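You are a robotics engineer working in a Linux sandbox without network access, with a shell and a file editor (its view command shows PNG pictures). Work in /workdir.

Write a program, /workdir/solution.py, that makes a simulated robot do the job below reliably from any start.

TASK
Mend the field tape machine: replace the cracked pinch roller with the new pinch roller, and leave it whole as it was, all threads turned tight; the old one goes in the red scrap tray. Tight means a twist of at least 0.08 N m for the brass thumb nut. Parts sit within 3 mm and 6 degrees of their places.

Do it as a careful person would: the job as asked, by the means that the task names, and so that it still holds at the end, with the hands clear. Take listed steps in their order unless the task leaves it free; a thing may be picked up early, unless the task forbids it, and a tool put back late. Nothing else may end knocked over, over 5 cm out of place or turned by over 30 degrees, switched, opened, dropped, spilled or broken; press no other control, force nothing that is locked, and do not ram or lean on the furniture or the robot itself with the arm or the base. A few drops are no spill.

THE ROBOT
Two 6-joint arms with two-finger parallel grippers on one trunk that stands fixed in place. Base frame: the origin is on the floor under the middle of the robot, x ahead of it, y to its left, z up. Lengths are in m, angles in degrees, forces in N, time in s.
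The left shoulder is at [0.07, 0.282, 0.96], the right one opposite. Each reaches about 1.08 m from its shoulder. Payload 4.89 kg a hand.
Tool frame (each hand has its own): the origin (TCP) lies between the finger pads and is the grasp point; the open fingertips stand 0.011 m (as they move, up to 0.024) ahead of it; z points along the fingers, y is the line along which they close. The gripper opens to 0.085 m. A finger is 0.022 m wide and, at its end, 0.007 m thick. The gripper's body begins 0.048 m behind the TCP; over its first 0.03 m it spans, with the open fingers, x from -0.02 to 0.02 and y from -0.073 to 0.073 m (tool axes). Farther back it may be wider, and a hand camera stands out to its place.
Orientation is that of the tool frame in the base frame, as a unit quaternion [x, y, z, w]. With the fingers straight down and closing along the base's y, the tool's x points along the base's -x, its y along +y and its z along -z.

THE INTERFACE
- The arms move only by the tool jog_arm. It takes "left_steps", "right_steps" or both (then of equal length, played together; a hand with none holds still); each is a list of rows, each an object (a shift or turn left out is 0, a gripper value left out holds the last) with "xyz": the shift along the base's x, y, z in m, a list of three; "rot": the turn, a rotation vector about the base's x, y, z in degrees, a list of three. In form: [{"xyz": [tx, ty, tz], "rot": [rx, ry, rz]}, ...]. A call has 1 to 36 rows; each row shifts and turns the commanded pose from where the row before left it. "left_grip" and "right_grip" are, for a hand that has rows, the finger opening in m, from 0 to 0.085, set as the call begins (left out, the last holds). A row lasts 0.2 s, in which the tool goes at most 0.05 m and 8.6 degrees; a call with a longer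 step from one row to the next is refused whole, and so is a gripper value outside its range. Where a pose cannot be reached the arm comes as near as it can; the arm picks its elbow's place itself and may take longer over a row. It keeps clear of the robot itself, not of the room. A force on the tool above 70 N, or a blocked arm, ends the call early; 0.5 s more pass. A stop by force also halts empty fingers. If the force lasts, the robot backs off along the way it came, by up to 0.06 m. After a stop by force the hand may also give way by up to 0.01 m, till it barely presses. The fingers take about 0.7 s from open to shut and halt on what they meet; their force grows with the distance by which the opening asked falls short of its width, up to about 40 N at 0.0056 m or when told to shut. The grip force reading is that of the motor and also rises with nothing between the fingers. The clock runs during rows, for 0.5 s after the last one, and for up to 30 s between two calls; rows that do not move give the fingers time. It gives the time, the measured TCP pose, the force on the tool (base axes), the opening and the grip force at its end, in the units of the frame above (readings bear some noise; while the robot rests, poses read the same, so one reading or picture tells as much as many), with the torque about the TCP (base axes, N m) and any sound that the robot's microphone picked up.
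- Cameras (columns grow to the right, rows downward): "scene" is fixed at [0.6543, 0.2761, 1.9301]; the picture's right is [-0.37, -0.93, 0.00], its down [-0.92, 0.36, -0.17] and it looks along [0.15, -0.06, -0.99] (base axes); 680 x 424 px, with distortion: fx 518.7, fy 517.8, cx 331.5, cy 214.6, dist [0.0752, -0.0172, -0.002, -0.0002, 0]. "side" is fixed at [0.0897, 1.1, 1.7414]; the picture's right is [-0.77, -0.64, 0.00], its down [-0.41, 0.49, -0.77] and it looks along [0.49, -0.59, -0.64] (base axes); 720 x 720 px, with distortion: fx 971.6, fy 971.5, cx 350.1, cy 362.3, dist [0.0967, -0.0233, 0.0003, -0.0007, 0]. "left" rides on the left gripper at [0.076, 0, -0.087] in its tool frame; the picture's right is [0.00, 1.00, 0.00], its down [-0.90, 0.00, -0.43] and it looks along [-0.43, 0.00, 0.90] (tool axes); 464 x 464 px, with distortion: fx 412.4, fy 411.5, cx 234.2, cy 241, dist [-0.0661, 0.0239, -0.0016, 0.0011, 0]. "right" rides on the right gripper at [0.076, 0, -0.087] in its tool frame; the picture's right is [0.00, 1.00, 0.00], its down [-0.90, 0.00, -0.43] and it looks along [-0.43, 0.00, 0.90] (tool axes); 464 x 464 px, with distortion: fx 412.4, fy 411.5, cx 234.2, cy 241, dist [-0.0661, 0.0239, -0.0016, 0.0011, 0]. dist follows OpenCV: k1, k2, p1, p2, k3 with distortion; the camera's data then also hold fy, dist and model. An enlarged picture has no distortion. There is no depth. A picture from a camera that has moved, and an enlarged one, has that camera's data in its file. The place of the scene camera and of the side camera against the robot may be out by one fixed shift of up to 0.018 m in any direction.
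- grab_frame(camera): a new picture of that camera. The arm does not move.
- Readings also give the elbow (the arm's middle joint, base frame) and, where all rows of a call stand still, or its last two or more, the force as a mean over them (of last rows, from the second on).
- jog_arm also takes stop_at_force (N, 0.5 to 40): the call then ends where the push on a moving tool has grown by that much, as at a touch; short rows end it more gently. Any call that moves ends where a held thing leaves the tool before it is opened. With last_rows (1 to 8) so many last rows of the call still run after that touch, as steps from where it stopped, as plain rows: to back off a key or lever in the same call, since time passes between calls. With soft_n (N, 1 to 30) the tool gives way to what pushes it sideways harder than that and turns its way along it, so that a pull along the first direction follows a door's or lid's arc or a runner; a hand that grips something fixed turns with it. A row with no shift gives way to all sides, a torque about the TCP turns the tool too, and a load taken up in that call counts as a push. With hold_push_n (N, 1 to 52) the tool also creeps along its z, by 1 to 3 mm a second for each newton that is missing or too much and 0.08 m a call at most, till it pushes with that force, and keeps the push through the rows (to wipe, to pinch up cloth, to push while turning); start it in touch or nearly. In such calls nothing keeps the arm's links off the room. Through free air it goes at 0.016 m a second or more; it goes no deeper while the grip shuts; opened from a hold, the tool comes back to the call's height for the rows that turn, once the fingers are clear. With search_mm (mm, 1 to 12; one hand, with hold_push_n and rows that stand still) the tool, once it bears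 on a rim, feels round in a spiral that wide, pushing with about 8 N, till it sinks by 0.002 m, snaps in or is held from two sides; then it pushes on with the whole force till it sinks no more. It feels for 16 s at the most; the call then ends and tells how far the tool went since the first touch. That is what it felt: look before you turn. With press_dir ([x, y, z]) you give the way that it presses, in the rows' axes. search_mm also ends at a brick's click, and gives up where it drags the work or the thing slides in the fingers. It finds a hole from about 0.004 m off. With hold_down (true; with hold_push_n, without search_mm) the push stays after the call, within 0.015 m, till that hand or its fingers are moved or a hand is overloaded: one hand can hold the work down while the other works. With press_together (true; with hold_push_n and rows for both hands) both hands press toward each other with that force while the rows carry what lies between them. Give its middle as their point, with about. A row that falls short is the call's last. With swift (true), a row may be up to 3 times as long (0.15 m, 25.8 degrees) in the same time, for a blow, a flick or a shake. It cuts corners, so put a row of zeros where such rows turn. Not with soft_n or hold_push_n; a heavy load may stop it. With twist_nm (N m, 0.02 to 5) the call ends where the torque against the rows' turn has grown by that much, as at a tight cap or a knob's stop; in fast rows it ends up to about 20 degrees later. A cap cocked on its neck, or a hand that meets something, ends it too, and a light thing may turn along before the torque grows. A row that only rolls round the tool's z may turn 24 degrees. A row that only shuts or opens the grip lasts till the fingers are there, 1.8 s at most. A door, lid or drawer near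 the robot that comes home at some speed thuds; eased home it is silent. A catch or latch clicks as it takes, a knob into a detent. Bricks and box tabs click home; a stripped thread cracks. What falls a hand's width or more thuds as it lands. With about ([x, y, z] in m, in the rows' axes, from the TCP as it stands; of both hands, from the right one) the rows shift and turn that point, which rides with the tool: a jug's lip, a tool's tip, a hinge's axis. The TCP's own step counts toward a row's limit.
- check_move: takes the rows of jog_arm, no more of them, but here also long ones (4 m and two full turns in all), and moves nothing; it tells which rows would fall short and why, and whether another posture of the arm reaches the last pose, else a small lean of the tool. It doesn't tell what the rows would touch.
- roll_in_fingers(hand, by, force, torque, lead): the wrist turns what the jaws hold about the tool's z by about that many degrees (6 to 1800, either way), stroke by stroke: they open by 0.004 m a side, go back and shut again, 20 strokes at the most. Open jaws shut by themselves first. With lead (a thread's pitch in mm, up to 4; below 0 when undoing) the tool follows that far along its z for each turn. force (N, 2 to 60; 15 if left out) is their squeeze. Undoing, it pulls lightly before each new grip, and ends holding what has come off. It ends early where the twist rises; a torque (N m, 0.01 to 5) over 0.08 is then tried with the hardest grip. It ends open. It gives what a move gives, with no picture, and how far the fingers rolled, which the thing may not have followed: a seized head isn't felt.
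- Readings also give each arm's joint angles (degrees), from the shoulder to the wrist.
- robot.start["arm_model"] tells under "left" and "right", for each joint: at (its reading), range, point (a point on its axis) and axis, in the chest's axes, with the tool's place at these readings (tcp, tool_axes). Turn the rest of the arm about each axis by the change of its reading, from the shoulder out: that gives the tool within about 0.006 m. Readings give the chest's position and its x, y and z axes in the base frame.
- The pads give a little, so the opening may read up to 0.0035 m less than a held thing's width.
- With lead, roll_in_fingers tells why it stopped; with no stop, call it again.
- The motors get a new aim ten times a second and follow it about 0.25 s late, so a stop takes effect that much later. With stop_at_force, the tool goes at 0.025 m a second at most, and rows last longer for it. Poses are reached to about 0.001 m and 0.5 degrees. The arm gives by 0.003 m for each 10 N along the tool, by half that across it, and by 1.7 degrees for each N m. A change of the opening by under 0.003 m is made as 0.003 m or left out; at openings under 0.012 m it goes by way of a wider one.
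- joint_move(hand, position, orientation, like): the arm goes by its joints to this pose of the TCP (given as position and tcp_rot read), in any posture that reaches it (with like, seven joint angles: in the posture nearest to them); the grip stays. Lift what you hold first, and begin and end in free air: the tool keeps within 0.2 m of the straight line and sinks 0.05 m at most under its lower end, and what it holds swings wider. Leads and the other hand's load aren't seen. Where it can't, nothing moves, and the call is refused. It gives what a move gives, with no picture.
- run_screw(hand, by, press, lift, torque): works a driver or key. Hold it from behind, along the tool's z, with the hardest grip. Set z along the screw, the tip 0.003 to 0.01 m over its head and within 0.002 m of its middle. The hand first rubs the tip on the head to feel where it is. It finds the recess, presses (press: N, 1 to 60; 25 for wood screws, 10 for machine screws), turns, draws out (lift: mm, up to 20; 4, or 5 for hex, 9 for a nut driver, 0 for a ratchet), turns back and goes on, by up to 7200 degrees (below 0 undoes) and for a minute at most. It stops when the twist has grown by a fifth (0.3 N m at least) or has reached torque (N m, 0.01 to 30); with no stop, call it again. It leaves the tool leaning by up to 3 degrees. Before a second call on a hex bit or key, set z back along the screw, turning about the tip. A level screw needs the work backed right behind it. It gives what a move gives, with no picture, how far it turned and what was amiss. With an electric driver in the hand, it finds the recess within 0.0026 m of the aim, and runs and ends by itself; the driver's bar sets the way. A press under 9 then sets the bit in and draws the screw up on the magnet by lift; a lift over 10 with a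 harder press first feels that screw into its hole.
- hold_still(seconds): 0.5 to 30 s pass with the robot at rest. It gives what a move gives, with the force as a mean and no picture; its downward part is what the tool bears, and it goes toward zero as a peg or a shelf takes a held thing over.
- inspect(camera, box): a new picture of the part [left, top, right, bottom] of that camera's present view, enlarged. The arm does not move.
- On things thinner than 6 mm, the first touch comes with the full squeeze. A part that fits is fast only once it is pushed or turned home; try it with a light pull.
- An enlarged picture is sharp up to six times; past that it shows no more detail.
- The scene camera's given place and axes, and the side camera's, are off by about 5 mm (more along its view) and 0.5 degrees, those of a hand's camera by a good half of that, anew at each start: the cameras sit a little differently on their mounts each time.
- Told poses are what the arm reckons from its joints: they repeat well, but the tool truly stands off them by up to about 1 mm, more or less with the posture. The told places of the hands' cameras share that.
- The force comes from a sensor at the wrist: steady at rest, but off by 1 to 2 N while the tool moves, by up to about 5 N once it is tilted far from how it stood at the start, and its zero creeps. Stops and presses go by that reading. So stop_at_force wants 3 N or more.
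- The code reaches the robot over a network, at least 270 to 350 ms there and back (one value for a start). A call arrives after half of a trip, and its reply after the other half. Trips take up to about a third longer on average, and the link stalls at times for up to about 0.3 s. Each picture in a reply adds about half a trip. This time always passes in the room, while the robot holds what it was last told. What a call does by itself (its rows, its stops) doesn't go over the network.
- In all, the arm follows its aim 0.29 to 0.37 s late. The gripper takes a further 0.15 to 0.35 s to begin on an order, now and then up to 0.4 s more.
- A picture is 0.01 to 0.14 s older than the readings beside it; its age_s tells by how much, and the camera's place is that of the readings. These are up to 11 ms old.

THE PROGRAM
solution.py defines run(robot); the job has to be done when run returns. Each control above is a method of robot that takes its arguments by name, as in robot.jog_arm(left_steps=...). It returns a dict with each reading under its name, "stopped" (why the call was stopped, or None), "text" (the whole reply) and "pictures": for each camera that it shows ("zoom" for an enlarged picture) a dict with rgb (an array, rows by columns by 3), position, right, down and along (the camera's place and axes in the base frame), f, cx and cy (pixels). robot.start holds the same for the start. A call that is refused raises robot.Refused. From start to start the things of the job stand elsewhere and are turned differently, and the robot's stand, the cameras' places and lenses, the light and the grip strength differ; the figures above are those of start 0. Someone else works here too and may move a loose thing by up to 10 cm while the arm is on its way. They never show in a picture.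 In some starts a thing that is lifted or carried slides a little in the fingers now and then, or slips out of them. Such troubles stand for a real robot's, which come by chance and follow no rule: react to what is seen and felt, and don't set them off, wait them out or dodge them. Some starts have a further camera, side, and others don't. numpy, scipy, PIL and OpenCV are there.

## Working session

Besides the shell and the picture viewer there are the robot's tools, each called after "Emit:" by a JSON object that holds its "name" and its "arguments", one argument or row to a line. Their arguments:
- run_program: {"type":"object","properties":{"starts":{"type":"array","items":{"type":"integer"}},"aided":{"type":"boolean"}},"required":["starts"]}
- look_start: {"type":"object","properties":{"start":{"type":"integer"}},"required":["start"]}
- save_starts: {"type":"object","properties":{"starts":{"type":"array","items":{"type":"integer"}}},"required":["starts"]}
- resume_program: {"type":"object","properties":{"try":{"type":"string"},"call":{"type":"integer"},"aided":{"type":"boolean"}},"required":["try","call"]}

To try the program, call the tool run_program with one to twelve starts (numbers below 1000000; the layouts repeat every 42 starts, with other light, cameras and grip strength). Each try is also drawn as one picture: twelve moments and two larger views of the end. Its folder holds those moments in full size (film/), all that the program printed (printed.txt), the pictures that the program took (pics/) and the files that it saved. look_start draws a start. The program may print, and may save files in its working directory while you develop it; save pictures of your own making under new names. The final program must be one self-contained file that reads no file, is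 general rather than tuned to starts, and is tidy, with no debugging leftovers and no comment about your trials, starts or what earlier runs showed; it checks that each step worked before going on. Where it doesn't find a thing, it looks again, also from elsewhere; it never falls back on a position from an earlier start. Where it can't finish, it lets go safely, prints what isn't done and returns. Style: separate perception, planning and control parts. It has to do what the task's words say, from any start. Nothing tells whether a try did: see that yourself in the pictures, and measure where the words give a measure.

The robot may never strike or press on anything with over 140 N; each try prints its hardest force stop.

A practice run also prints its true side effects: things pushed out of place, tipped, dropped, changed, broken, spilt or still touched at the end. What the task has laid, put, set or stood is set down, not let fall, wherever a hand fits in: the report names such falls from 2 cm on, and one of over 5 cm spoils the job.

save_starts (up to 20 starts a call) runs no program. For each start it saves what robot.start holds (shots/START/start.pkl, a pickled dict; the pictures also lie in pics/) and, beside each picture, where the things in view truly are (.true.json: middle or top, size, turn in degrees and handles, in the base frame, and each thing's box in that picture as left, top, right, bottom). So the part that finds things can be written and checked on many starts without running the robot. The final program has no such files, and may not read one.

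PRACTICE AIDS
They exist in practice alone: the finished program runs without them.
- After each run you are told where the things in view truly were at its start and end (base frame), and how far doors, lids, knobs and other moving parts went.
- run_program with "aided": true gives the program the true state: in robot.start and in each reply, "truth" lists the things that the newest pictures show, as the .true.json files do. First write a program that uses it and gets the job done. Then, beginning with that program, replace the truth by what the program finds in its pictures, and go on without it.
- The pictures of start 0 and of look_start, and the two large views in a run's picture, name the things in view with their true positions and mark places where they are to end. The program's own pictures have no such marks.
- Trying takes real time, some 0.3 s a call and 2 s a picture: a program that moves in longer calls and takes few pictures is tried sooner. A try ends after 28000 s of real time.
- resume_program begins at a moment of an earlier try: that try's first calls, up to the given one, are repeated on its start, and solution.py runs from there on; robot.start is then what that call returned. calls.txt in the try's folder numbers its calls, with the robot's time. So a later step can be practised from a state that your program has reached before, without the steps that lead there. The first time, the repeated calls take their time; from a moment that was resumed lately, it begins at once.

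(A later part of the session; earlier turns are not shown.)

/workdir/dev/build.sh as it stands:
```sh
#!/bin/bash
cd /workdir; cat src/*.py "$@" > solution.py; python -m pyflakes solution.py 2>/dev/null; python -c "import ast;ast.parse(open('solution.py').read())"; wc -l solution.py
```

Emit:
{"name": "run_program", "arguments": {
  "starts": [96,97,98,99,100,101,102,103,104,105,106,107],
  "aided": true
}}

```text
start 96: the program ran to its end; ended at 857 s after 237 calls; force stops 0; side effects: none; picture: runs/024_start96/film.png
truly, at the start (base frame, m): new pinch roller middle [0.944, 0.047, 0.768], turned -17.0 degrees; head cover middle [0.861, 0.255, 0.853], turned -90.0 degrees; red scrap tray top [0.915, -0.16, 0.759], turned -90.0 degrees
truly, at the end (base frame, m): new pinch roller middle [0.858, 0.219, 0.844], turned -45.0 degrees; roller collar middle [0.858, 0.219, 0.855], turned -90.0 degrees; brass thumb nut middle [0.858, 0.219, 0.864], turned -142.0 degrees; head cover middle [0.861, 0.255, 0.853], turned -90.0 degrees; cracked pinch roller middle [0.914, -0.158, 0.766], turned -91.0 degrees; red scrap tray top [0.915, -0.16, 0.759], turned -90.0 degrees
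truly, parts that move: tape eraser erase button slides from 0 (shut) to 4 (open) mm: -0 at the start, -0 to -0 on the way, -0 at the end; battery tester test button slides from 0 (shut) to 4 (open) mm: -0 at the start, -0 to -0 on the way, -0 at the end; mixer synth fader slides from 0 (shut) to 75 (open) mm: -0 at the start, -0 to -0 on the way, -0 at the end; mixer drums fader slides from 0 (shut) to 75 (open) mm: -0 at the start, -0 to -0 on the way, -0 at the end; mixer tape fader slides from 0 (shut) to 75 (open) mm: -0 at the start, -0 to -0 on the way, -0 at the end; lead tester test button slides from 0 (shut) to 4 (open) mm: -0 at the start, -0 to -0 on the way, -0 at the end
The new pinch roller is fitted, the machine is whole and the cracked roller is in the scrap tray.
t 857.1 pictures 62 real 1046

start 97: the program ran to its end; ended at 880 s after 238 calls; force stops 0; side effects: none; picture: runs/024_start97/film.png
truly, at the start (base frame, m): new pinch roller middle [0.927, -0.108, 0.768], turned -140.0 degrees; head cover middle [0.861, 0.155, 0.853], turned -90.0 degrees; red scrap tray top [0.915, -0.26, 0.759], turned -90.0 degrees; spare roller tray middle [0.911, -0.112, 0.761], turned -95.0 degrees
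truly, at the end (base frame, m): new pinch roller middle [0.858, 0.119, 0.844], turned -141.0 degrees; roller collar middle [0.858, 0.119, 0.855], turned -90.0 degrees; brass thumb nut middle [0.858, 0.119, 0.864], turned -177.0 degrees; head cover middle [0.861, 0.155, 0.853], turned -90.0 degrees; cracked pinch roller middle [0.913, -0.257, 0.766], turned -90.0 degrees; red scrap tray top [0.915, -0.26, 0.759], turned -90.0 degrees
truly, parts that move: tape eraser erase button slides from 0 (shut) to 4 (open) mm: -0 at the start, -0 to -0 on the way, -0 at the end; battery tester test button slides from 0 (shut) to 4 (open) mm: -0 at the start, -0 to -0 on the way, -0 at the end; mixer synth fader slides from 0 (shut) to 75 (open) mm: -0 at the start, -0 to -0 on the way, -0 at the end; mixer drums fader slides from 0 (shut) to 75 (open) mm: -0 at the start, -0 to -0 on the way, -0 at the end; mixer tape fader slides from 0 (shut) to 75 (open) mm: -0 at the start, -0 to -0 on the way, -0 at the end; lead tester test button slides from 0 (shut) to 4 (open) mm: -0 at the start, -0 to -0 on the way, -0 at the end
The new pinch roller is fitted, the machine is whole and the cracked roller is in the scrap tray.
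t 879.4 pictures 62 real 1038

start 98: the program ran to its end; ended at 886 s after 234 calls; force stops 0; side effects: none; picture: runs/024_start98/film.png
truly, at the start (base frame, m): new pinch roller middle [0.981, 0.038, 0.768], turned -48.0 degrees; head cover middle [0.861, 0.305, 0.853], turned -90.0 degrees; red scrap tray top [0.915, -0.11, 0.759], turned -90.0 degrees; tape machine leaflet middle [0.897, 0.697, 0.888], turned -91.0 degrees
truly, at the end (base frame, m): new pinch roller middle [0.858, 0.269, 0.844], turned -38.0 degrees; roller collar middle [0.858, 0.269, 0.855], turned -90.0 degrees; brass thumb nut middle [0.858, 0.269, 0.864], turned -143.0 degrees; head cover middle [0.861, 0.305, 0.853], turned -90.0 degrees; cracked pinch roller middle [0.911, -0.108, 0.766], turned -90.0 degrees; red scrap tray top [0.915, -0.11, 0.759], turned -90.0 degrees
truly, parts that move: tape eraser erase button slides from 0 (shut) to 4 (open) mm: -0 at the start, -0 to -0 on the way, -0 at the end; battery tester test button slides from 0 (shut) to 4 (open) mm: -0 at the start, -0 to -0 on the way, -0 at the end; mixer synth fader slides from 0 (shut) to 75 (open) mm: -0 at the start, -0 to -0 on the way, -0 at the end; mixer drums fader slides from 0 (shut) to 75 (open) mm: -0 at the start, -0 to -0 on the way, -0 at the end; mixer tape fader slides from 0 (shut) to 75 (open) mm: -0 at the start, -0 to -0 on the way, -0 at the end; lead tester test button slides from 0 (shut) to 4 (open) mm: -0 at the start, -0 to -0 on the way, -0 at the end
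The new pinch roller is fitted, the machine is whole and the cracked roller is in the scrap tray.
t 886.0 pictures 61 real 1059

start 99: the program ran to its end; ended at 841 s after 222 calls; force stops 0; side effects: none; picture: runs/024_start99/film.png
truly, at the start (base frame, m): new pinch roller middle [0.77, -0.033, 0.768], turned -61.0 degrees; head cover middle [0.761, 0.255, 0.853], turned -90.0 degrees; red scrap tray top [0.815, -0.16, 0.759], turned -90.0 degrees; spare roller tray middle [0.792, -0.02, 0.761], turned -92.0 degrees
truly, at the end (base frame, m): new pinch roller middle [0.758, 0.219, 0.844], turned -71.0 degrees; roller collar middle [0.758, 0.219, 0.855], turned -106.0 degrees; brass thumb nut middle [0.758, 0.219, 0.864], turned -143.0 degrees; head cover middle [0.761, 0.255, 0.853], turned -90.0 degrees; cracked pinch roller middle [0.811, -0.158, 0.766], turned -90.0 degrees; red scrap tray top [0.815, -0.16, 0.759], turned -90.0 degrees; field tape machine middle [0.819, 0.255, 0.811], turned -90.0 degrees; plectrum middle [0.754, -0.429, 0.76], turned -142.0 degrees; pick dish middle [0.77, -0.43, 0.765], turned 0.0 degrees; plectrum middle [0.785, -0.425, 0.76], turned -142.0 degrees
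truly, parts that move: tape eraser erase button slides from 0 (shut) to 4 (open) mm: -0 at the start, -0 to -0 on the way, -0 at the end; battery tester test button slides from 0 (shut) to 4 (open) mm: -0 at the start, -0 to -0 on the way, -0 at the end; mixer synth fader slides from 0 (shut) to 75 (open) mm: -0 at the start, -0 to -0 on the way, -0 at the end; mixer drums fader slides from 0 (shut) to 75 (open) mm: -0 at the start, -0 to -0 on the way, -0 at the end; mixer tape fader slides from 0 (shut) to 75 (open) mm: -0 at the start, -0 to -0 on the way, -0 at the end; lead tester test button slides from 0 (shut) to 4 (open) mm: -0 at the start, -0 to -0 on the way, -0 at the end
The new pinch roller is fitted, the machine is whole and the cracked roller is in the scrap tray.
t 840.8 pictures 57 real 1039

start 100: the program ran to its end; ended at 816 s after 220 calls; force stops 0; side effects: none; picture: runs/024_start100/film.png
truly, at the start (base frame, m): new pinch roller middle [0.791, -0.08, 0.768], turned -46.0 degrees; head cover middle [0.761, 0.205, 0.853], turned -90.0 degrees; red scrap tray top [0.815, -0.21, 0.759], turned -90.0 degrees; red scrap tray middle [0.815, -0.21, 0.767], turned -90.0 degrees; plectrum middle [0.754, -0.479, 0.76], turned -142.0 degrees; pick dish middle [0.77, -0.48, 0.765], turned 0.0 degrees; plectrum middle [0.785, -0.475, 0.76], turned -142.0 degrees; spare roller tray middle [0.805, -0.048, 0.761], turned -89.0 degrees; field tape machine middle [0.819, 0.205, 0.811], turned -90.0 degrees; lead tester test button middle [0.972, -0.425, 0.8], slid to -0.0 (shut 0.0, open 0.004); jack plug middle [0.979, -0.26, 0.762], turned 88.0 degrees; jack plug middle [0.979, -0.32, 0.762], turned -89.0 degrees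; jack plug middle [0.979, -0.205, 0.762], turned -89.0 degrees; battery tester test button middle [0.974, -0.081, 0.79], slid to -0.0 (shut 0.0, open 0.004)
truly, at the end (base frame, m): new pinch roller middle [0.758, 0.169, 0.844], turned -45.0 degrees; roller collar middle [0.758, 0.168, 0.855], turned -90.0 degrees; brass thumb nut middle [0.758, 0.169, 0.864], turned -178.0 degrees; head cover middle [0.761, 0.205, 0.853], turned -90.0 degrees; cracked pinch roller middle [0.812, -0.208, 0.766], turned -90.0 degrees; red scrap tray top [0.815, -0.21, 0.759], turned -90.0 degrees; field tape machine middle [0.819, 0.205, 0.811], turned -90.0 degrees; plectrum middle [0.754, -0.479, 0.76], turned -142.0 degrees; pick dish middle [0.77, -0.48, 0.765], turned 0.0 degrees; tape machine leaflet middle [0.79, 0.595, 0.888], turned -91.0 degrees; plectrum middle [0.785, -0.475, 0.76], turned -142.0 degrees
truly, parts that move: lead tester test button slides from 0 (shut) to 4 (open) mm: -0 at the start, -0 to -0 on the way, -0 at the end; battery tester test button slides from 0 (shut) to 4 (open) mm: -0 at the start, -0 to -0 on the way, -0 at the end; tape eraser erase button slides from 0 (shut) to 4 (open) mm: -0 at the start, -0 to -0 on the way, -0 at the end; mixer synth fader slides from 0 (shut) to 75 (open) mm: -0 at the start, -0 to -0 on the way, -0 at the end; mixer drums fader slides from 0 (shut) to 75 (open) mm: -0 at the start, -0 to -0 on the way, -0 at the end; mixer tape fader slides from 0 (shut) to 75 (open) mm: -0 at the start, -0 to -0 on the way, -0 at the end
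The new pinch roller is fitted, the machine is whole and the cracked roller is in the scrap tray.
t 815.4 pictures 57 real 980

start 101: the program ran to its end; ended at 825 s after 220 calls; force stops 0; side effects: none; picture: runs/024_start101/film.png
truly, at the start (base frame, m): new pinch roller middle [0.885, 0.014, 0.768], turned -25.0 degrees; head cover middle [0.761, 0.255, 0.853], turned -90.0 degrees; red scrap tray top [0.815, -0.16, 0.759], turned -90.0 degrees; tape machine leaflet middle [0.793, 0.657, 0.888], turned -92.0 degrees; field tape machine middle [0.819, 0.255, 0.811], turned -90.0 degrees; tape eraser erase button middle [0.978, 0.47, 0.83], slid to -0.0 (shut 0.0, open 0.004)
truly, at the end (base frame, m): new pinch roller middle [0.758, 0.219, 0.844], turned -25.0 degrees; roller collar middle [0.758, 0.219, 0.855], turned -90.0 degrees; brass thumb nut middle [0.758, 0.219, 0.864], turned -143.0 degrees; head cover middle [0.761, 0.255, 0.853], turned -90.0 degrees; cracked pinch roller middle [0.814, -0.156, 0.766], turned -90.0 degrees; red scrap tray top [0.815, -0.16, 0.759], turned -90.0 degrees; field tape machine middle [0.819, 0.255, 0.811], turned -90.0 degrees; plectrum middle [0.754, -0.429, 0.76], turned -142.0 degrees; pick dish middle [0.77, -0.43, 0.765], turned 0.0 degrees; plectrum middle [0.785, -0.425, 0.76], turned -142.0 degrees
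truly, parts that move: tape eraser erase button slides from 0 (shut) to 4 (open) mm: -0 at the start, -0 to -0 on the way, -0 at the end; battery tester test button slides from 0 (shut) to 4 (open) mm: -0 at the start, -0 to -0 on the way, -0 at the end; mixer synth fader slides from 0 (shut) to 75 (open) mm: -0 at the start, -0 to -0 on the way, -0 at the end; mixer drums fader slides from 0 (shut) to 75 (open) mm: -0 at the start, -0 to -0 on the way, -0 at the end; mixer tape fader slides from 0 (shut) to 75 (open) mm: -0 at the start, -0 to -0 on the way, -0 at the end; lead tester test button slides from 0 (shut) to 4 (open) mm: -0 at the start, -0 to -0 on the way, -0 at the end
The new pinch roller is fitted, the machine is whole and the cracked roller is in the scrap tray.
t 824.7 pictures 57 real 1000

start 102: the program ran to its end; ended at 855 s after 222 calls; force stops 0; side effects: none; picture: runs/024_start102/film.png
truly, at the start (base frame, m): new pinch roller middle [0.801, -0.01, 0.768], turned -170.0 degrees; head cover middle [0.811, 0.255, 0.853], turned -90.0 degrees; red scrap tray top [0.865, -0.16, 0.759], turned -90.0 degrees; red scrap tray middle [0.865, -0.16, 0.767], turned -90.0 degrees; plectrum middle [0.804, -0.429, 0.76], turned -142.0 degrees; pick dish middle [0.82, -0.43, 0.765], turned 0.0 degrees; plectrum middle [0.835, -0.425, 0.76], turned -142.0 degrees
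truly, at the end (base frame, m): new pinch roller middle [0.808, 0.219, 0.844], turned -170.0 degrees; roller collar middle [0.808, 0.219, 0.855], turned -90.0 degrees; brass thumb nut middle [0.808, 0.219, 0.864], turned -144.0 degrees; head cover middle [0.811, 0.255, 0.853], turned -90.0 degrees; cracked pinch roller middle [0.863, -0.16, 0.766], turned -90.0 degrees; red scrap tray top [0.865, -0.16, 0.759], turned -90.0 degrees
truly, parts that move: tape eraser erase button slides from 0 (shut) to 4 (open) mm: -0 at the start, -0 to -0 on the way, -0 at the end; battery tester test button slides from 0 (shut) to 4 (open) mm: -0 at the start, -0 to -0 on the way, -0 at the end; mixer synth fader slides from 0 (shut) to 75 (open) mm: -0 at the start, -0 to -0 on the way, -0 at the end; mixer drums fader slides from 0 (shut) to 75 (open) mm: -0 at the start, -0 to -0 on the way, -0 at the end; mixer tape fader slides from 0 (shut) to 75 (open) mm: -0 at the start, -0 to -0 on the way, -0 at the end; lead tester test button slides from 0 (shut) to 4 (open) mm: -0 at the start, -0 to -0 on the way, -0 at the end
The new pinch roller is fitted, the machine is whole and the cracked roller is in the scrap tray.
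t 854.7 pictures 58 real 1027

start 103: the program ran to its end; ended at 865 s after 235 calls; force stops 0; side effects: none; picture: runs/024_start103/film.png
truly, at the start (base frame, m): new pinch roller middle [0.992, 0.017, 0.768], turned -37.0 degrees; head cover middle [0.861, 0.305, 0.853], turned -90.0 degrees; red scrap tray top [0.915, -0.11, 0.759], turned -90.0 degrees
truly, at the end (base frame, m): new pinch roller middle [0.858, 0.269, 0.844], turned -37.0 degrees; roller collar middle [0.859, 0.269, 0.855], turned -91.0 degrees; brass thumb nut middle [0.858, 0.269, 0.864], turned -145.0 degrees; head cover middle [0.861, 0.305, 0.853], turned -90.0 degrees; cracked pinch roller middle [0.913, -0.107, 0.766], turned -90.0 degrees; red scrap tray top [0.915, -0.11, 0.759], turned -90.0 degrees
truly, parts that move: tape eraser erase button slides from 0 (shut) to 4 (open) mm: -0 at the start, -0 to -0 on the way, -0 at the end; battery tester test button slides from 0 (shut) to 4 (open) mm: -0 at the start, -0 to -0 on the way, -0 at the end; mixer synth fader slides from 0 (shut) to 75 (open) mm: -0 at the start, -0 to -0 on the way, -0 at the end; mixer drums fader slides from 0 (shut) to 75 (open) mm: -0 at the start, -0 to -0 on the way, -0 at the end; mixer tape fader slides from 0 (shut) to 75 (open) mm: -0 at the start, -0 to -0 on the way, -0 at the end; lead tester test button slides from 0 (shut) to 4 (open) mm: -0 at the start, -0 to -0 on the way, -0 at the end
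The new pinch roller is fitted, the machine is whole and the cracked roller is in the scrap tray.
t 864.4 pictures 61 real 1035

start 104: the program ran to its end; ended at 833 s after 220 calls; force stops 0; side effects: none; picture: runs/024_start104/film.png
truly, at the start (base frame, m): new pinch roller middle [0.771, -0.027, 0.768], turned -163.0 degrees; head cover middle [0.711, 0.205, 0.853], turned -90.0 degrees; red scrap tray top [0.765, -0.21, 0.759], turned -90.0 degrees; red scrap tray middle [0.765, -0.21, 0.767], turned -90.0 degrees; spare roller tray middle [0.766, -0.059, 0.761], turned -94.0 degrees; field tape machine middle [0.769, 0.205, 0.811], turned -90.0 degrees
truly, at the end (base frame, m): new pinch roller middle [0.708, 0.169, 0.844], turned -164.0 degrees; roller collar middle [0.708, 0.169, 0.855], turned -91.0 degrees; brass thumb nut middle [0.708, 0.169, 0.864], turned -172.0 degrees; head cover middle [0.711, 0.205, 0.853], turned -90.0 degrees; cracked pinch roller middle [0.76, -0.207, 0.766], turned -90.0 degrees; red scrap tray top [0.765, -0.21, 0.759], turned -90.0 degrees; field tape machine middle [0.769, 0.205, 0.811], turned -90.0 degrees; plectrum middle [0.704, -0.479, 0.76], turned -142.0 degrees; pick dish middle [0.72, -0.48, 0.765], turned 0.0 degrees; plectrum middle [0.735, -0.475, 0.76], turned -142.0 degrees; tape machine leaflet middle [0.752, 0.595, 0.888], turned -86.0 degrees
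truly, parts that move: tape eraser erase button slides from 0 (shut) to 4 (open) mm: -0 at the start, -0 to -0 on the way, -0 at the end; battery tester test button slides from 0 (shut) to 4 (open) mm: -0 at the start, -0 to -0 on the way, -0 at the end; mixer synth fader slides from 0 (shut) to 75 (open) mm: -0 at the start, -0 to -0 on the way, -0 at the end; mixer drums fader slides from 0 (shut) to 75 (open) mm: -0 at the start, -0 to -0 on the way, -0 at the end; mixer tape fader slides from 0 (shut) to 75 (open) mm: -0 at the start, -0 to -0 on the way, -0 at the end
The new pinch roller is fitted, the machine is whole and the cracked roller is in the scrap tray.
t 832.4 pictures 57 real 1009

start 105: the program ran to its end; ended at 859 s after 235 calls; force stops 0; side effects: none; picture: runs/024_start105/film.png
truly, at the start (base frame, m): new pinch roller middle [0.873, -0.218, 0.768], turned 42.0 degrees; head cover middle [0.861, 0.105, 0.853], turned -90.0 degrees; red scrap tray top [0.915, -0.31, 0.759], turned -90.0 degrees; spare roller tray middle [0.906, -0.17, 0.761], turned -87.0 degrees; red scrap tray middle [0.915, -0.31, 0.767], turned -90.0 degrees
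truly, at the end (base frame, m): new pinch roller middle [0.858, 0.069, 0.844], turned 133.0 degrees; roller collar middle [0.858, 0.069, 0.855], turned -90.0 degrees; brass thumb nut middle [0.858, 0.069, 0.864], turned -169.0 degrees; head cover middle [0.861, 0.105, 0.853], turned -90.0 degrees; cracked pinch roller middle [0.915, -0.308, 0.766], turned -120.0 degrees; red scrap tray top [0.915, -0.31, 0.759], turned -90.0 degrees
truly, parts that move: tape eraser erase button slides from 0 (shut) to 4 (open) mm: -0 at the start, -0 to -0 on the way, -0 at the end; battery tester test button slides from 0 (shut) to 4 (open) mm: -0 at the start, -0 to -0 on the way, -0 at the end; mixer synth fader slides from 0 (shut) to 75 (open) mm: -0 at the start, -0 to -0 on the way, -0 at the end; mixer drums fader slides from 0 (shut) to 75 (open) mm: -0 at the start, -0 to -0 on the way, -0 at the end; mixer tape fader slides from 0 (shut) to 75 (open) mm: -0 at the start, -0 to -0 on the way, -0 at the end; lead tester test button slides from 0 (shut) to 4 (open) mm: -0 at the start, -0 to -0 on the way, -0 at the end
The new pinch roller is fitted, the machine is whole and the cracked roller is in the scrap tray.
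t 858.5 pictures 61 real 1013

start 106: the program ran to its end; ended at 893 s after 237 calls; force stops 0; side effects: none; picture: runs/024_start106/film.png
truly, at the start (base frame, m): new pinch roller middle [0.949, -0.162, 0.768], turned -68.0 degrees; head cover middle [0.861, 0.155, 0.853], turned -90.0 degrees; red scrap tray top [0.915, -0.26, 0.759], turned -90.0 degrees
truly, at the end (base frame, m): new pinch roller middle [0.857, 0.119, 0.844], turned -128.0 degrees; roller collar middle [0.858, 0.119, 0.855], turned -89.0 degrees; brass thumb nut middle [0.858, 0.119, 0.864], turned -165.0 degrees; head cover middle [0.861, 0.155, 0.853], turned -90.0 degrees; cracked pinch roller middle [0.913, -0.257, 0.766], turned -89.0 degrees; red scrap tray top [0.915, -0.26, 0.759], turned -90.0 degrees
truly, parts that move: tape eraser erase button slides from 0 (shut) to 4 (open) mm: -0 at the start, -0 to -0 on the way, -0 at the end; battery tester test button slides from 0 (shut) to 4 (open) mm: -0 at the start, -0 to -0 on the way, -0 at the end; mixer synth fader slides from 0 (shut) to 75 (open) mm: -0 at the start, -0 to -0 on the way, -0 at the end; mixer drums fader slides from 0 (shut) to 75 (open) mm: -0 at the start, -0 to -0 on the way, -0 at the end; mixer tape fader slides from 0 (shut) to 75 (open) mm: -0 at the start, -0 to -0 on the way, -0 at the end; lead tester test button slides from 0 (shut) to 4 (open) mm: -0 at the start, -0 to -0 on the way, -0 at the end
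The new pinch roller is fitted, the machine is whole and the cracked roller is in the scrap tray.
t 892.4 pictures 61 real 1052

start 107: the program ran to its end; ended at 881 s after 232 calls; force stops 0; side effects: none; picture: runs/024_start107/film.png
truly, at the start (base frame, m): new pinch roller middle [0.808, -0.154, 0.768], turned 16.0 degrees; head cover middle [0.811, 0.155, 0.853], turned -90.0 degrees; red scrap tray top [0.865, -0.26, 0.759], turned -90.0 degrees
truly, at the end (base frame, m): new pinch roller middle [0.808, 0.119, 0.844], turned 18.0 degrees; roller collar middle [0.808, 0.119, 0.855], turned -90.0 degrees; brass thumb nut middle [0.808, 0.119, 0.864], turned -170.0 degrees; head cover middle [0.811, 0.155, 0.853], turned -90.0 degrees; cracked pinch roller middle [0.862, -0.256, 0.766], turned -91.0 degrees; red scrap tray top [0.865, -0.26, 0.759], turned -90.0 degrees
truly, parts that move: battery tester test button slides from 0 (shut) to 4 (open) mm: -0 at the start, -0 to -0 on the way, -0 at the end; tape eraser erase button slides from 0 (shut) to 4 (open) mm: -0 at the start, -0 to -0 on the way, -0 at the end; mixer synth fader slides from 0 (shut) to 75 (open) mm: -0 at the start, -0 to -0 on the way, -0 at the end; mixer drums fader slides from 0 (shut) to 75 (open) mm: -0 at the start, -0 to -0 on the way, -0 at the end; mixer tape fader slides from 0 (shut) to 75 (open) mm: -0 at the start, -0 to -0 on the way, -0 at the end; lead tester test button slides from 0 (shut) to 4 (open) mm: -0 at the start, -0 to -0 on the way, -0 at the end
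The new pinch roller is not where it should be; looking for it.
The new pinch roller is fitted, the machine is whole and the cracked roller is in the scrap tray.
t 880.6 pictures 61 real 1044
```

```bash
cd /workdir && dev/build.sh && wc -l solution.py && ls runs 2>/dev/null | tail -5; ls
```

```text
1600 solution.py
1600 solution.py
024_start107
024_start96
024_start97
024_start98
024_start99
dev
pics
runs
shots
solution.py
src
start0
```

```bash
cd /workdir && cat src/a_head.py src/b_shapes.py src/c_edges.py
```

```text
"""Replace the cracked pinch roller of the field tape machine with the new one.

The file has four parts: what is known of the shapes of things, perception, planning and control.
Lengths are in m, angles in degrees, forces in N.
"""
import collections
import functools
import itertools

import cv2
import numpy as np
from scipy.spatial.transform import Rotation

UP = np.array([0.0, 0.0, 1.0])


class Pose:
    """A rigid placement: position p and rotation matrix R."""

    def __init__(self, p=(0, 0, 0), R=None):
        self.p = np.array(p, float)
        self.R = np.eye(3) if R is None else np.array(R, float)

    @staticmethod
    def level(p, yaw=0.0):
        return Pose(p, Rotation.from_euler("z", yaw, degrees=True).as_matrix())

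    def __matmul__(self, other):
        return Pose(self.at(other.p), self.R @ other.R)

    def at(self, points):
        return np.asarray(points, float) @ self.R.T + self.p

    def inverse(self):
        return Pose(-self.p @ self.R, self.R.T)

    def shifted(self, shift):
        return Pose(self.p + shift, self.R)

    def nudged(self, step):
        """Shifted by step[:3] and turned by the rotation vector step[3:], in its own axes."""
        return self @ Pose(step[:3], Rotation.from_rotvec(step[3:], degrees=True).as_matrix())

    def flipped(self):
        return self.nudged((0, 0, 0, 180, 0, 0))

    @property
    def yaw(self):
        return np.degrees(np.arctan2(self.R[1, 0], self.R[0, 0]))

    @property
    def heading(self):
        """The way that its z axis leans."""
        return np.degrees(np.arctan2(self.R[1, 2], self.R[0, 2]))

    @property
    def lean(self):
        """The angle between its z axis and the vertical, whichever end is up."""
        return np.degrees(np.arccos(min(1.0, abs(self.R[2, 2]))))


def distance(a, b):
    return np.linalg.norm(a.p - b.p)


def turn_between(a, b):
    """The rotation vector that turns pose a into pose b."""
    return Rotation.from_matrix(b.R @ a.R.T).as_rotvec(degrees=True)


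def much_the_same(a, b, within):
    """Whether two poses lie this near, with their z axes in line."""
    return distance(a, b) < within and abs(a.R[:, 2] @ b.R[:, 2]) > np.cos(np.radians(6))


# ======================================================================================
# The shapes of things
# ======================================================================================
# A shape is a function from the eye's place, in the thing's own frame, to its visible edges.
# The machine's frame lies on the deck under the middle of the cover, with x toward the reels.

DESK = -0.075
SPINDLE = np.array([-0.0026, -0.0356, 0.0])
SPINDLE_TOP = 0.038
PLATE_TOP = 0.004
REEL_TOP = 0.0134
REELS = [(0.0916, 0.0745), (0.0916, -0.0745)]
POSTS = [(0.0038, 0.1184), (0.0038, -0.1184)]
COVER_SIZE = np.array([0.047, 0.150, 0.045])
THREAD_PITCH_MM = 1.0


def line(start, end, step=0.006):
    """Edge points along a line, as rows of position and direction."""
    start, end = np.array(start, float), np.array(end, float)
    length = np.linalg.norm(end - start)
    count = max(2, round(length / step))
    points = start + (end - start) * ((np.arange(count) + 0.5) / count)[:, None]
    return np.hstack([points, np.tile((end - start) / length, (count, 1))])


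def arc(centre, radius, count, middle=0.0, half=np.pi):
    angles = middle + half * ((np.arange(count) + 0.5) / count * 2 - 1)
    cos, sin, zero = np.cos(angles), np.sin(angles), np.zeros(count)
    return np.hstack([np.column_stack([cos, sin, zero]) * radius + centre, np.column_stack([-sin, cos, zero])])


def rectangle(half_x, half_y, z, step=0.006, corner=0.002):
    x, y = half_x - corner, half_y - corner
    return np.vstack([line((s * half_x, -y, z), (s * half_x, y, z), step) for s in (1, -1)]
                     + [line((-x, s * half_y, z), (x, s * half_y, z), step) for s in (1, -1)])


def rigid(*edges):
    edges = np.vstack(edges)
    return lambda eye: edges


DECK_EDGES = np.vstack(
    [line((-0.0293, -0.145, 0), (-0.0293, 0.145, 0)), line((0.1564, -0.03, 0), (0.1564, 0.03, 0))]
    + [line((-0.025, y, 0), (0.15, y, 0)) for y in (0.15, -0.15)]
    + [arc((x, y, REEL_TOP), 0.0646, 50, half=2.4) for x, y in REELS]
    + [arc((x, y, 0.016), 0.007, 10) for x, y in REELS]
    + [arc((x, y, 0.0138), 0.0095, 14) for x, y in POSTS])
STRIP_EDGES = rectangle(0.0112, 0.0655, COVER_SIZE[2], 0.003, 0.001)

DECK = rigid(DECK_EDGES)
CLOSED_MACHINE = rigid(DECK_EDGES, STRIP_EDGES[::2])


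class Tray:
    """A tray; its frame lies on the desk under its middle, with x along its length."""

    def __init__(self, name, half, wall, floor, rim, corner, upright_walls):
        self.name, self.half, self.wall, self.floor, self.rim = name, np.array(half), wall, floor, rim
        self.corner, self.upright_walls = corner, upright_walls
        self.pose = None

    def shape(self, eye):
        edges = []
        for axis, side in itertools.product((0, 1), (1, -1)):
            outer, inner = self.half[axis], self.half[axis] - self.wall
            toward = side * eye[axis]
            for offset, z in ((outer, 0.0 if self.upright_walls and toward > outer else self.rim),
                              (inner, self.floor if self.upright_walls and toward < inner else self.rim)):
                ends = [np.insert([s * (self.half[1 - axis] - self.corner), z], axis, side * offset) for s in (1, -1)]
                edges.append(line(*ends))
        return np.vstack(edges)

    def spots(self, margin, step=0.02):
        """Places on its floor that lie this far inside its walls."""
        xs, ys = (np.linspace(-h, h, 1 + round(2 * h / step)) for h in self.half - self.wall - margin)
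        return self.pose.at([(x, y, self.floor) for x in xs for y in ys])

    def holds(self, point):
        return np.all(np.abs(self.pose.inverse().at(point)[:2]) < self.half - self.wall)


class Cover:
    """The head cover; its frame lies under its middle, with y along its length."""

    name = "head cover"
    width = COVER_SIZE[0]
    play = 0.009  # how much wider it may feel between the fingers when it leans
    shape = staticmethod(rigid(STRIP_EDGES))

    def __init__(self):
        self.pose = None

    def across(self, held):
        return self.width

    def outline(self):
        half_x, half_y = COVER_SIZE[:2] / 2
        return rectangle(half_x, half_y, 0.0, 0.008, 0.0)[:, :3]

    def top(self):
        corners = itertools.product((-0.5, 0.5), (-0.5, 0.5), (1,))
        return self.pose.at(np.array(list(corners)) * COVER_SIZE)[:, 2].max()


class Ring:
    """A part that goes on the spindle; its frame lies at its middle, with z along its bore."""

    play = 0.002

    def __init__(self, name, radius, face, height, seat, gap, bush=None, free_lift=0.0):
        self.name, self.radius, self.face, self.height = name, radius, face, height
        self.seat = seat  # the height of its underside above the deck, on the spindle
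        self.gap = gap  # how far the fingertips stay above its underside
        self.bush = bush  # the radius of a roller's bush
        self.free_lift = free_lift  # how high above its seat it stays until it is turned
        self.width = 2 * radius
        self.pose = None
        self.warmth = None  # its colour, as first seen

    def shape(self, eye):
        near = np.arctan2(eye[1], eye[0])
        top = np.array([0, 0, np.copysign(self.height / 2, eye[2])])
        inward = -top / abs(top[2])
        facing = (abs(eye[2]) - self.height / 2) / np.linalg.norm(eye)
        rim = top + 0.0005 * inward
        edges = [arc(-rim, self.radius, 20, near, 1.3)]
        if facing > 0.06:
            edges += [arc(top, self.face, 12, near, 1.0), arc(rim, self.radius, 24, near + np.pi, 2.0)]
        else:
            edges += [arc(rim, self.radius, 20, near, 1.3)]
        if facing > 0.25:
            edges += [arc(top, 0.00425, 24), arc(top + 0.0008 * inward, 0.0034, 10, near + np.pi, 1.6)]
            edges += [arc(top, self.bush, 32)] if self.bush else []
        if facing < 0.9:
            for side in (near + 1.45, near - 1.45):
                flank = self.radius * np.array([np.cos(side), np.sin(side), 0])
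                edges.append(line(flank + 0.8 * top, flank - 0.8 * top, 0.0015))
        return np.vstack(edges)

    def off_upright(self, pose):
        """How far it is from a way up in which it may be fitted; the nut has only one."""
        return 180 - pose.lean if self.free_lift and pose.R[2, 2] < 0 else pose.lean

    def across(self, held):
        """Its size between the fingers, given its pose in the tool's frame."""
        return self.height if abs(held.R[1, 2]) > 0.7 else self.width

    def threaded_shape(self, eye):
        """Its shape without the edges that the spindle hides."""
        edges, near = self.shape(eye), eye[:2] / np.linalg.norm(eye[:2])
        return edges[(edges[:, :2] @ near > 0) | (np.abs(edges[:, :2] @ [near[1], -near[0]]) > 0.0034)]

    def outline(self):
        return np.vstack([arc((0, 0, s * self.height / 2), radius, 16)[:, :3]
                          for s in (1, -1) for radius in (self.radius, self.radius / 2)])

    def rest_height(self, lean):
        """How high its middle stands above what it rests on."""
        return self.height / 2 * np.cos(np.radians(lean)) + self.radius * np.sin(np.radians(lean))

    def top(self):
        return self.pose.p[2] + self.rest_height(self.pose.lean)


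def make_rings():
    return (Ring("brass thumb nut", 0.0094, 0.0091, 0.010, 0.029, 0.002, free_lift=0.0065),
            Ring("roller collar", 0.01052, 0.00997, 0.008, 0.021, 0.002),
            Ring("cracked pinch roller", 0.01252, 0.012, 0.014, 0.007, 0.003, bush=0.00705),
            Ring("new pinch roller", 0.01252, 0.012, 0.014, 0.007, 0.003, bush=0.00705))


def make_trays():
    return (Tray("spare roller tray", (0.100, 0.075), 0.005, 0.006, 0.012, 0.006, True),
            Tray("red scrap tray", (0.066, 0.043), 0.005, 0.004, 0.024, 0.012, False))


# ======================================================================================
# Perception: edge models matched to pictures
# ======================================================================================

class Mount:
    """Where a camera sits on what carries it; calibration corrects it."""

    def __init__(self, picture, carrier=Pose()):
        axes = np.column_stack([picture["right"], picture["down"], picture["along"]])
        self.pose = carrier.inverse() @ Pose(picture["position"], Rotation.from_matrix(axes).as_matrix())


class View:
    """A picture, freed of distortion, and the place from which it was taken."""

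    def __init__(self, picture, mount, carrier=Pose()):
        self.mount, self.carrier = mount, carrier
        self.focal = np.array([picture["f"], picture.get("fy", picture["f"])], float)
        self.centre = np.array([picture["cx"], picture["cy"]], float)
        self.rgb = np.asarray(picture["rgb"], np.float32)
        if picture.get("dist") is not None:
            matrix = np.array([[self.focal[0], 0, self.centre[0]], [0, self.focal[1], self.centre[1]], [0, 0, 1]])
            maps = cv2.initUndistortRectifyMap(matrix, np.array(picture["dist"], float), None, matrix,
                                               self.rgb.shape[1::-1], cv2.CV_32FC1)
            self.rgb = cv2.remap(self.rgb, *maps, cv2.INTER_CUBIC, borderMode=cv2.BORDER_REPLICATE)
        self.tone = np.log(np.maximum(self.rgb, 0) + 25)
        self._fields = {}

    @property
    def camera(self):
        return self.carrier @ self.mount.pose

    def project(self, points, camera=None):
        local = (camera or self.camera).inverse().at(points)
        return local[..., :2] / np.maximum(local[..., 2:], 1e-3) * self.focal + self.centre

    def shows(self, points, margin=3):
        uv = self.project(points)
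        return np.all((uv > margin) & (uv < np.array(self.rgb.shape[1::-1]) - 1 - margin), axis=-1)

    def pixel_size(self, point):
        return np.linalg.norm(point - self.camera.p) / self.focal[0]

    def edge_field(self, blur):
        """Per pixel, how surely an edge runs there, as a vector at twice the angle of its normal."""
        blur = max(0.7, round(blur * 2) / 2)
        if blur not in self._fields:
            smooth = cv2.GaussianBlur(self.tone, (0, 0), blur)
            gx, gy = (cv2.Sobel(smooth, cv2.CV_32F, i, 1 - i) for i in (1, 0))
            xx, yy, xy = (gx * gx).sum(2), (gy * gy).sum(2), (gx * gy).sum(2)
            floor = 4 * np.median(xx + yy) + 1e-4
            self._fields[blur] = np.dstack([xx - yy, 2 * xy]) / (xx + yy + floor)[..., None]
        return self._fields[blur]

    def trace(self, shape, pose):
        """The shape's visible edge points in its own frame, their pixels, and their normals in the picture."""
        edges = shape(pose.inverse().at(self.camera.p))
        uv = self.project(pose.at(edges[:, :3]))
        along = self.project(pose.at(edges[:, :3] + 1e-4 * edges[:, 3:])) - uv
        along /= np.linalg.norm(along, axis=1, keepdims=True) + 1e-9
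        return edges[:, :3], uv, along[:, ::-1] * [1, -1]


def sample(image, uv):
    uv = np.ascontiguousarray(uv, np.float32)
    return cv2.remap(image, uv, None, cv2.INTER_LINEAR, borderMode=cv2.BORDER_CONSTANT)


def side_shares(uv, normals, sides):
    """How much each edge point counts toward each of so many sides of an outline."""
    if sides == 1:
        return np.full((len(uv), 1), 1 / len(uv))
    outward = normals * np.sign(((uv - uv.mean(axis=0)) * normals).sum(axis=1, keepdims=True))
    shares = np.maximum(outward @ arc((0, 0, 0), 1, sides)[:, :2].T, 0) ** 6 + 1e-6
    return shares / shares.sum(axis=0)


def agreement(view, shape, pose, shifts, grain, sides=1):
    """How well the picture's edges follow the shape (-1 to 1) on the worst of its sides, for each shift of the pose."""
    points, uv, normals = view.trace(shape, pose)
    wanted = np.column_stack([normals[:, 0] ** 2 - normals[:, 1] ** 2, 2 * normals.prod(1)])
    wanted = (wanted[..., None] * side_shares(uv, normals, sides)[:, None]).reshape(-1, sides).astype(np.float32)
    field = view.edge_field(0.5 * grain / view.pixel_size(pose.p))
    camera = view.camera
    local = camera.inverse().at(pose.at(points)).astype(np.float32)
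    focal, centre = view.focal.astype(np.float32), view.centre.astype(np.float32)
    scores = []
    for start in range(0, len(shifts), 4000):
        moved = local + (shifts[start:start + 4000] @ camera.R).astype(np.float32)[:, None]
        uv = moved[..., :2] / np.maximum(moved[..., 2:], 1e-3) * focal + centre
        scores.append((sample(field, uv).reshape(len(uv), -1) @ wanted).min(axis=1))
    return np.concatenate(scores)


def lattice(span, step):
    """Level shifts that cover +-span (one figure, or one each for x and y)."""
    xs, ys = (np.arange(-round(s / step), round(s / step) + 1) * step for s in np.broadcast_to(span, 2))
    return np.array([(x, y, 0.0) for x in xs for y in ys])


def vote(views, shape, poses, shifts, grain, sides=1):
    """The best of all these poses under all these shifts, as (score, pose)."""
    best = (-1.0, poses[0])
    for pose in poses:
        scores = np.mean([agreement(view, shape, pose, shifts, grain, sides) for view in views], axis=0)
        if scores.max() > best[0]:
            best = (float(scores.max()), pose.shifted(shifts[scores.argmax()]))
    return best


def turned(pose, yaws):
    return [Pose(pose.p, Pose.level((0, 0, 0), yaw).R @ pose.R) for yaw in yaws]


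def nearest_edges(view, shape, pose, reach):
    """For the shape's edge points, where the picture's edge truly runs within reach of them."""
    points, uv, normals = view.trace(shape, pose)
    span = max(2.0, reach / view.pixel_size(pose.p))
    keep = view.shows(pose.at(points), span + 4)
    points, uv, normals = points[keep], uv[keep], normals[keep]
    if not len(points):
        return points, uv, normals, np.zeros(0)
    offsets = np.arange(-np.ceil(span) - 1.5, np.ceil(span) + 1.6, 0.5)
    across = uv[:, None] + offsets[:, None] * normals[:, None]
    tangents = (normals[:, ::-1] * [1, -1])[:, None]
    profile = np.mean([sample(view.rgb, across + k * tangents) for k in range(-2, 3)], axis=0)
    profile = cv2.GaussianBlur(profile, (9, 1), 1.4, borderType=cv2.BORDER_REPLICATE)
    slope, offsets = np.linalg.norm(profile[:, 2:] - profile[:, :-2], axis=2), offsets[1:-1]
    middle = slope[:, 1:-1]
    peaks = (middle >= slope[:, :-2]) & (middle > slope[:, 2:])
    index = np.argmax(peaks * np.sqrt(middle) * np.exp(-(offsets[1:-1] / span) ** 2), axis=1) + 1
    before, top, after = (slope[np.arange(len(slope)), index + k] for k in (-1, 0, 1))
    found = offsets[index] + 0.25 * np.clip((after - before) / (2 * top - before - after + 1e-6), -1, 1)
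    weights = peaks.any(1) * top ** 2 / (top ** 2 + 25)
    return points, uv + found[:, None] * normals, normals, weights


def fit(views, shape, pose, slack, reaches, mount_slack=(0,) * 6):
    """The pose that lays the shape's edges on those of the pictures.

    slack says how far the pose may be out in each of its own six directions. With mount_slack the
    camera's mount is corrected too, in the axes of the hand that took all the pictures.
    """
    mount, mount_before = views[0].mount, views[0].mount.pose
    scale = np.concatenate([slack, mount_slack]).astype(float)
    free = np.flatnonzero(scale)
    state = np.zeros(12)

    def unpack(values):
        step = values * scale
        turn = Rotation.from_rotvec(step[9:], degrees=True).as_matrix()
        return pose.nudged(step[:6]), Pose(mount_before.p + step[6:9], turn @ mount_before.R)

    def misfit(values, matches):
        placed, mount.pose = unpack(values)
        return np.concatenate([((view.project(placed.at(points)) - uv) * normals).sum(1)
                               for view, (points, uv, normals, _) in zip(views, matches)])

    for reach in reaches:
        placed, mount.pose = unpack(state)
        matches = [nearest_edges(view, shape, placed, reach) for view in views]
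        trust = np.concatenate([m[3] * 60 / max(len(m[3]), 60) for m in matches])
        width = np.concatenate([np.full(len(m[3]), max(0.6, 0.25 * reach / view.pixel_size(placed.p)))
                                for view, m in zip(views, matches)])
        for _ in range(5):
            error = misfit(state, matches)
            slopes = np.column_stack([(misfit(state + 1e-3 * np.eye(12)[i], matches) - error) / 1e-3 for i in free])
            weights = trust / (1 + (error / width) ** 2)
            normal = slopes.T @ (slopes * weights[:, None]) + np.eye(len(free))
            state[free] -= np.linalg.solve(normal, slopes.T @ (weights * error) + state[free])
    placed, mount.pose = unpack(state)
    return placed


def quality(view, shape, pose, sides=1):
    return float(agreement(view, shape, pose, np.zeros((1, 3)), 2 * view.pixel_size(pose.p), sides)[0])
```

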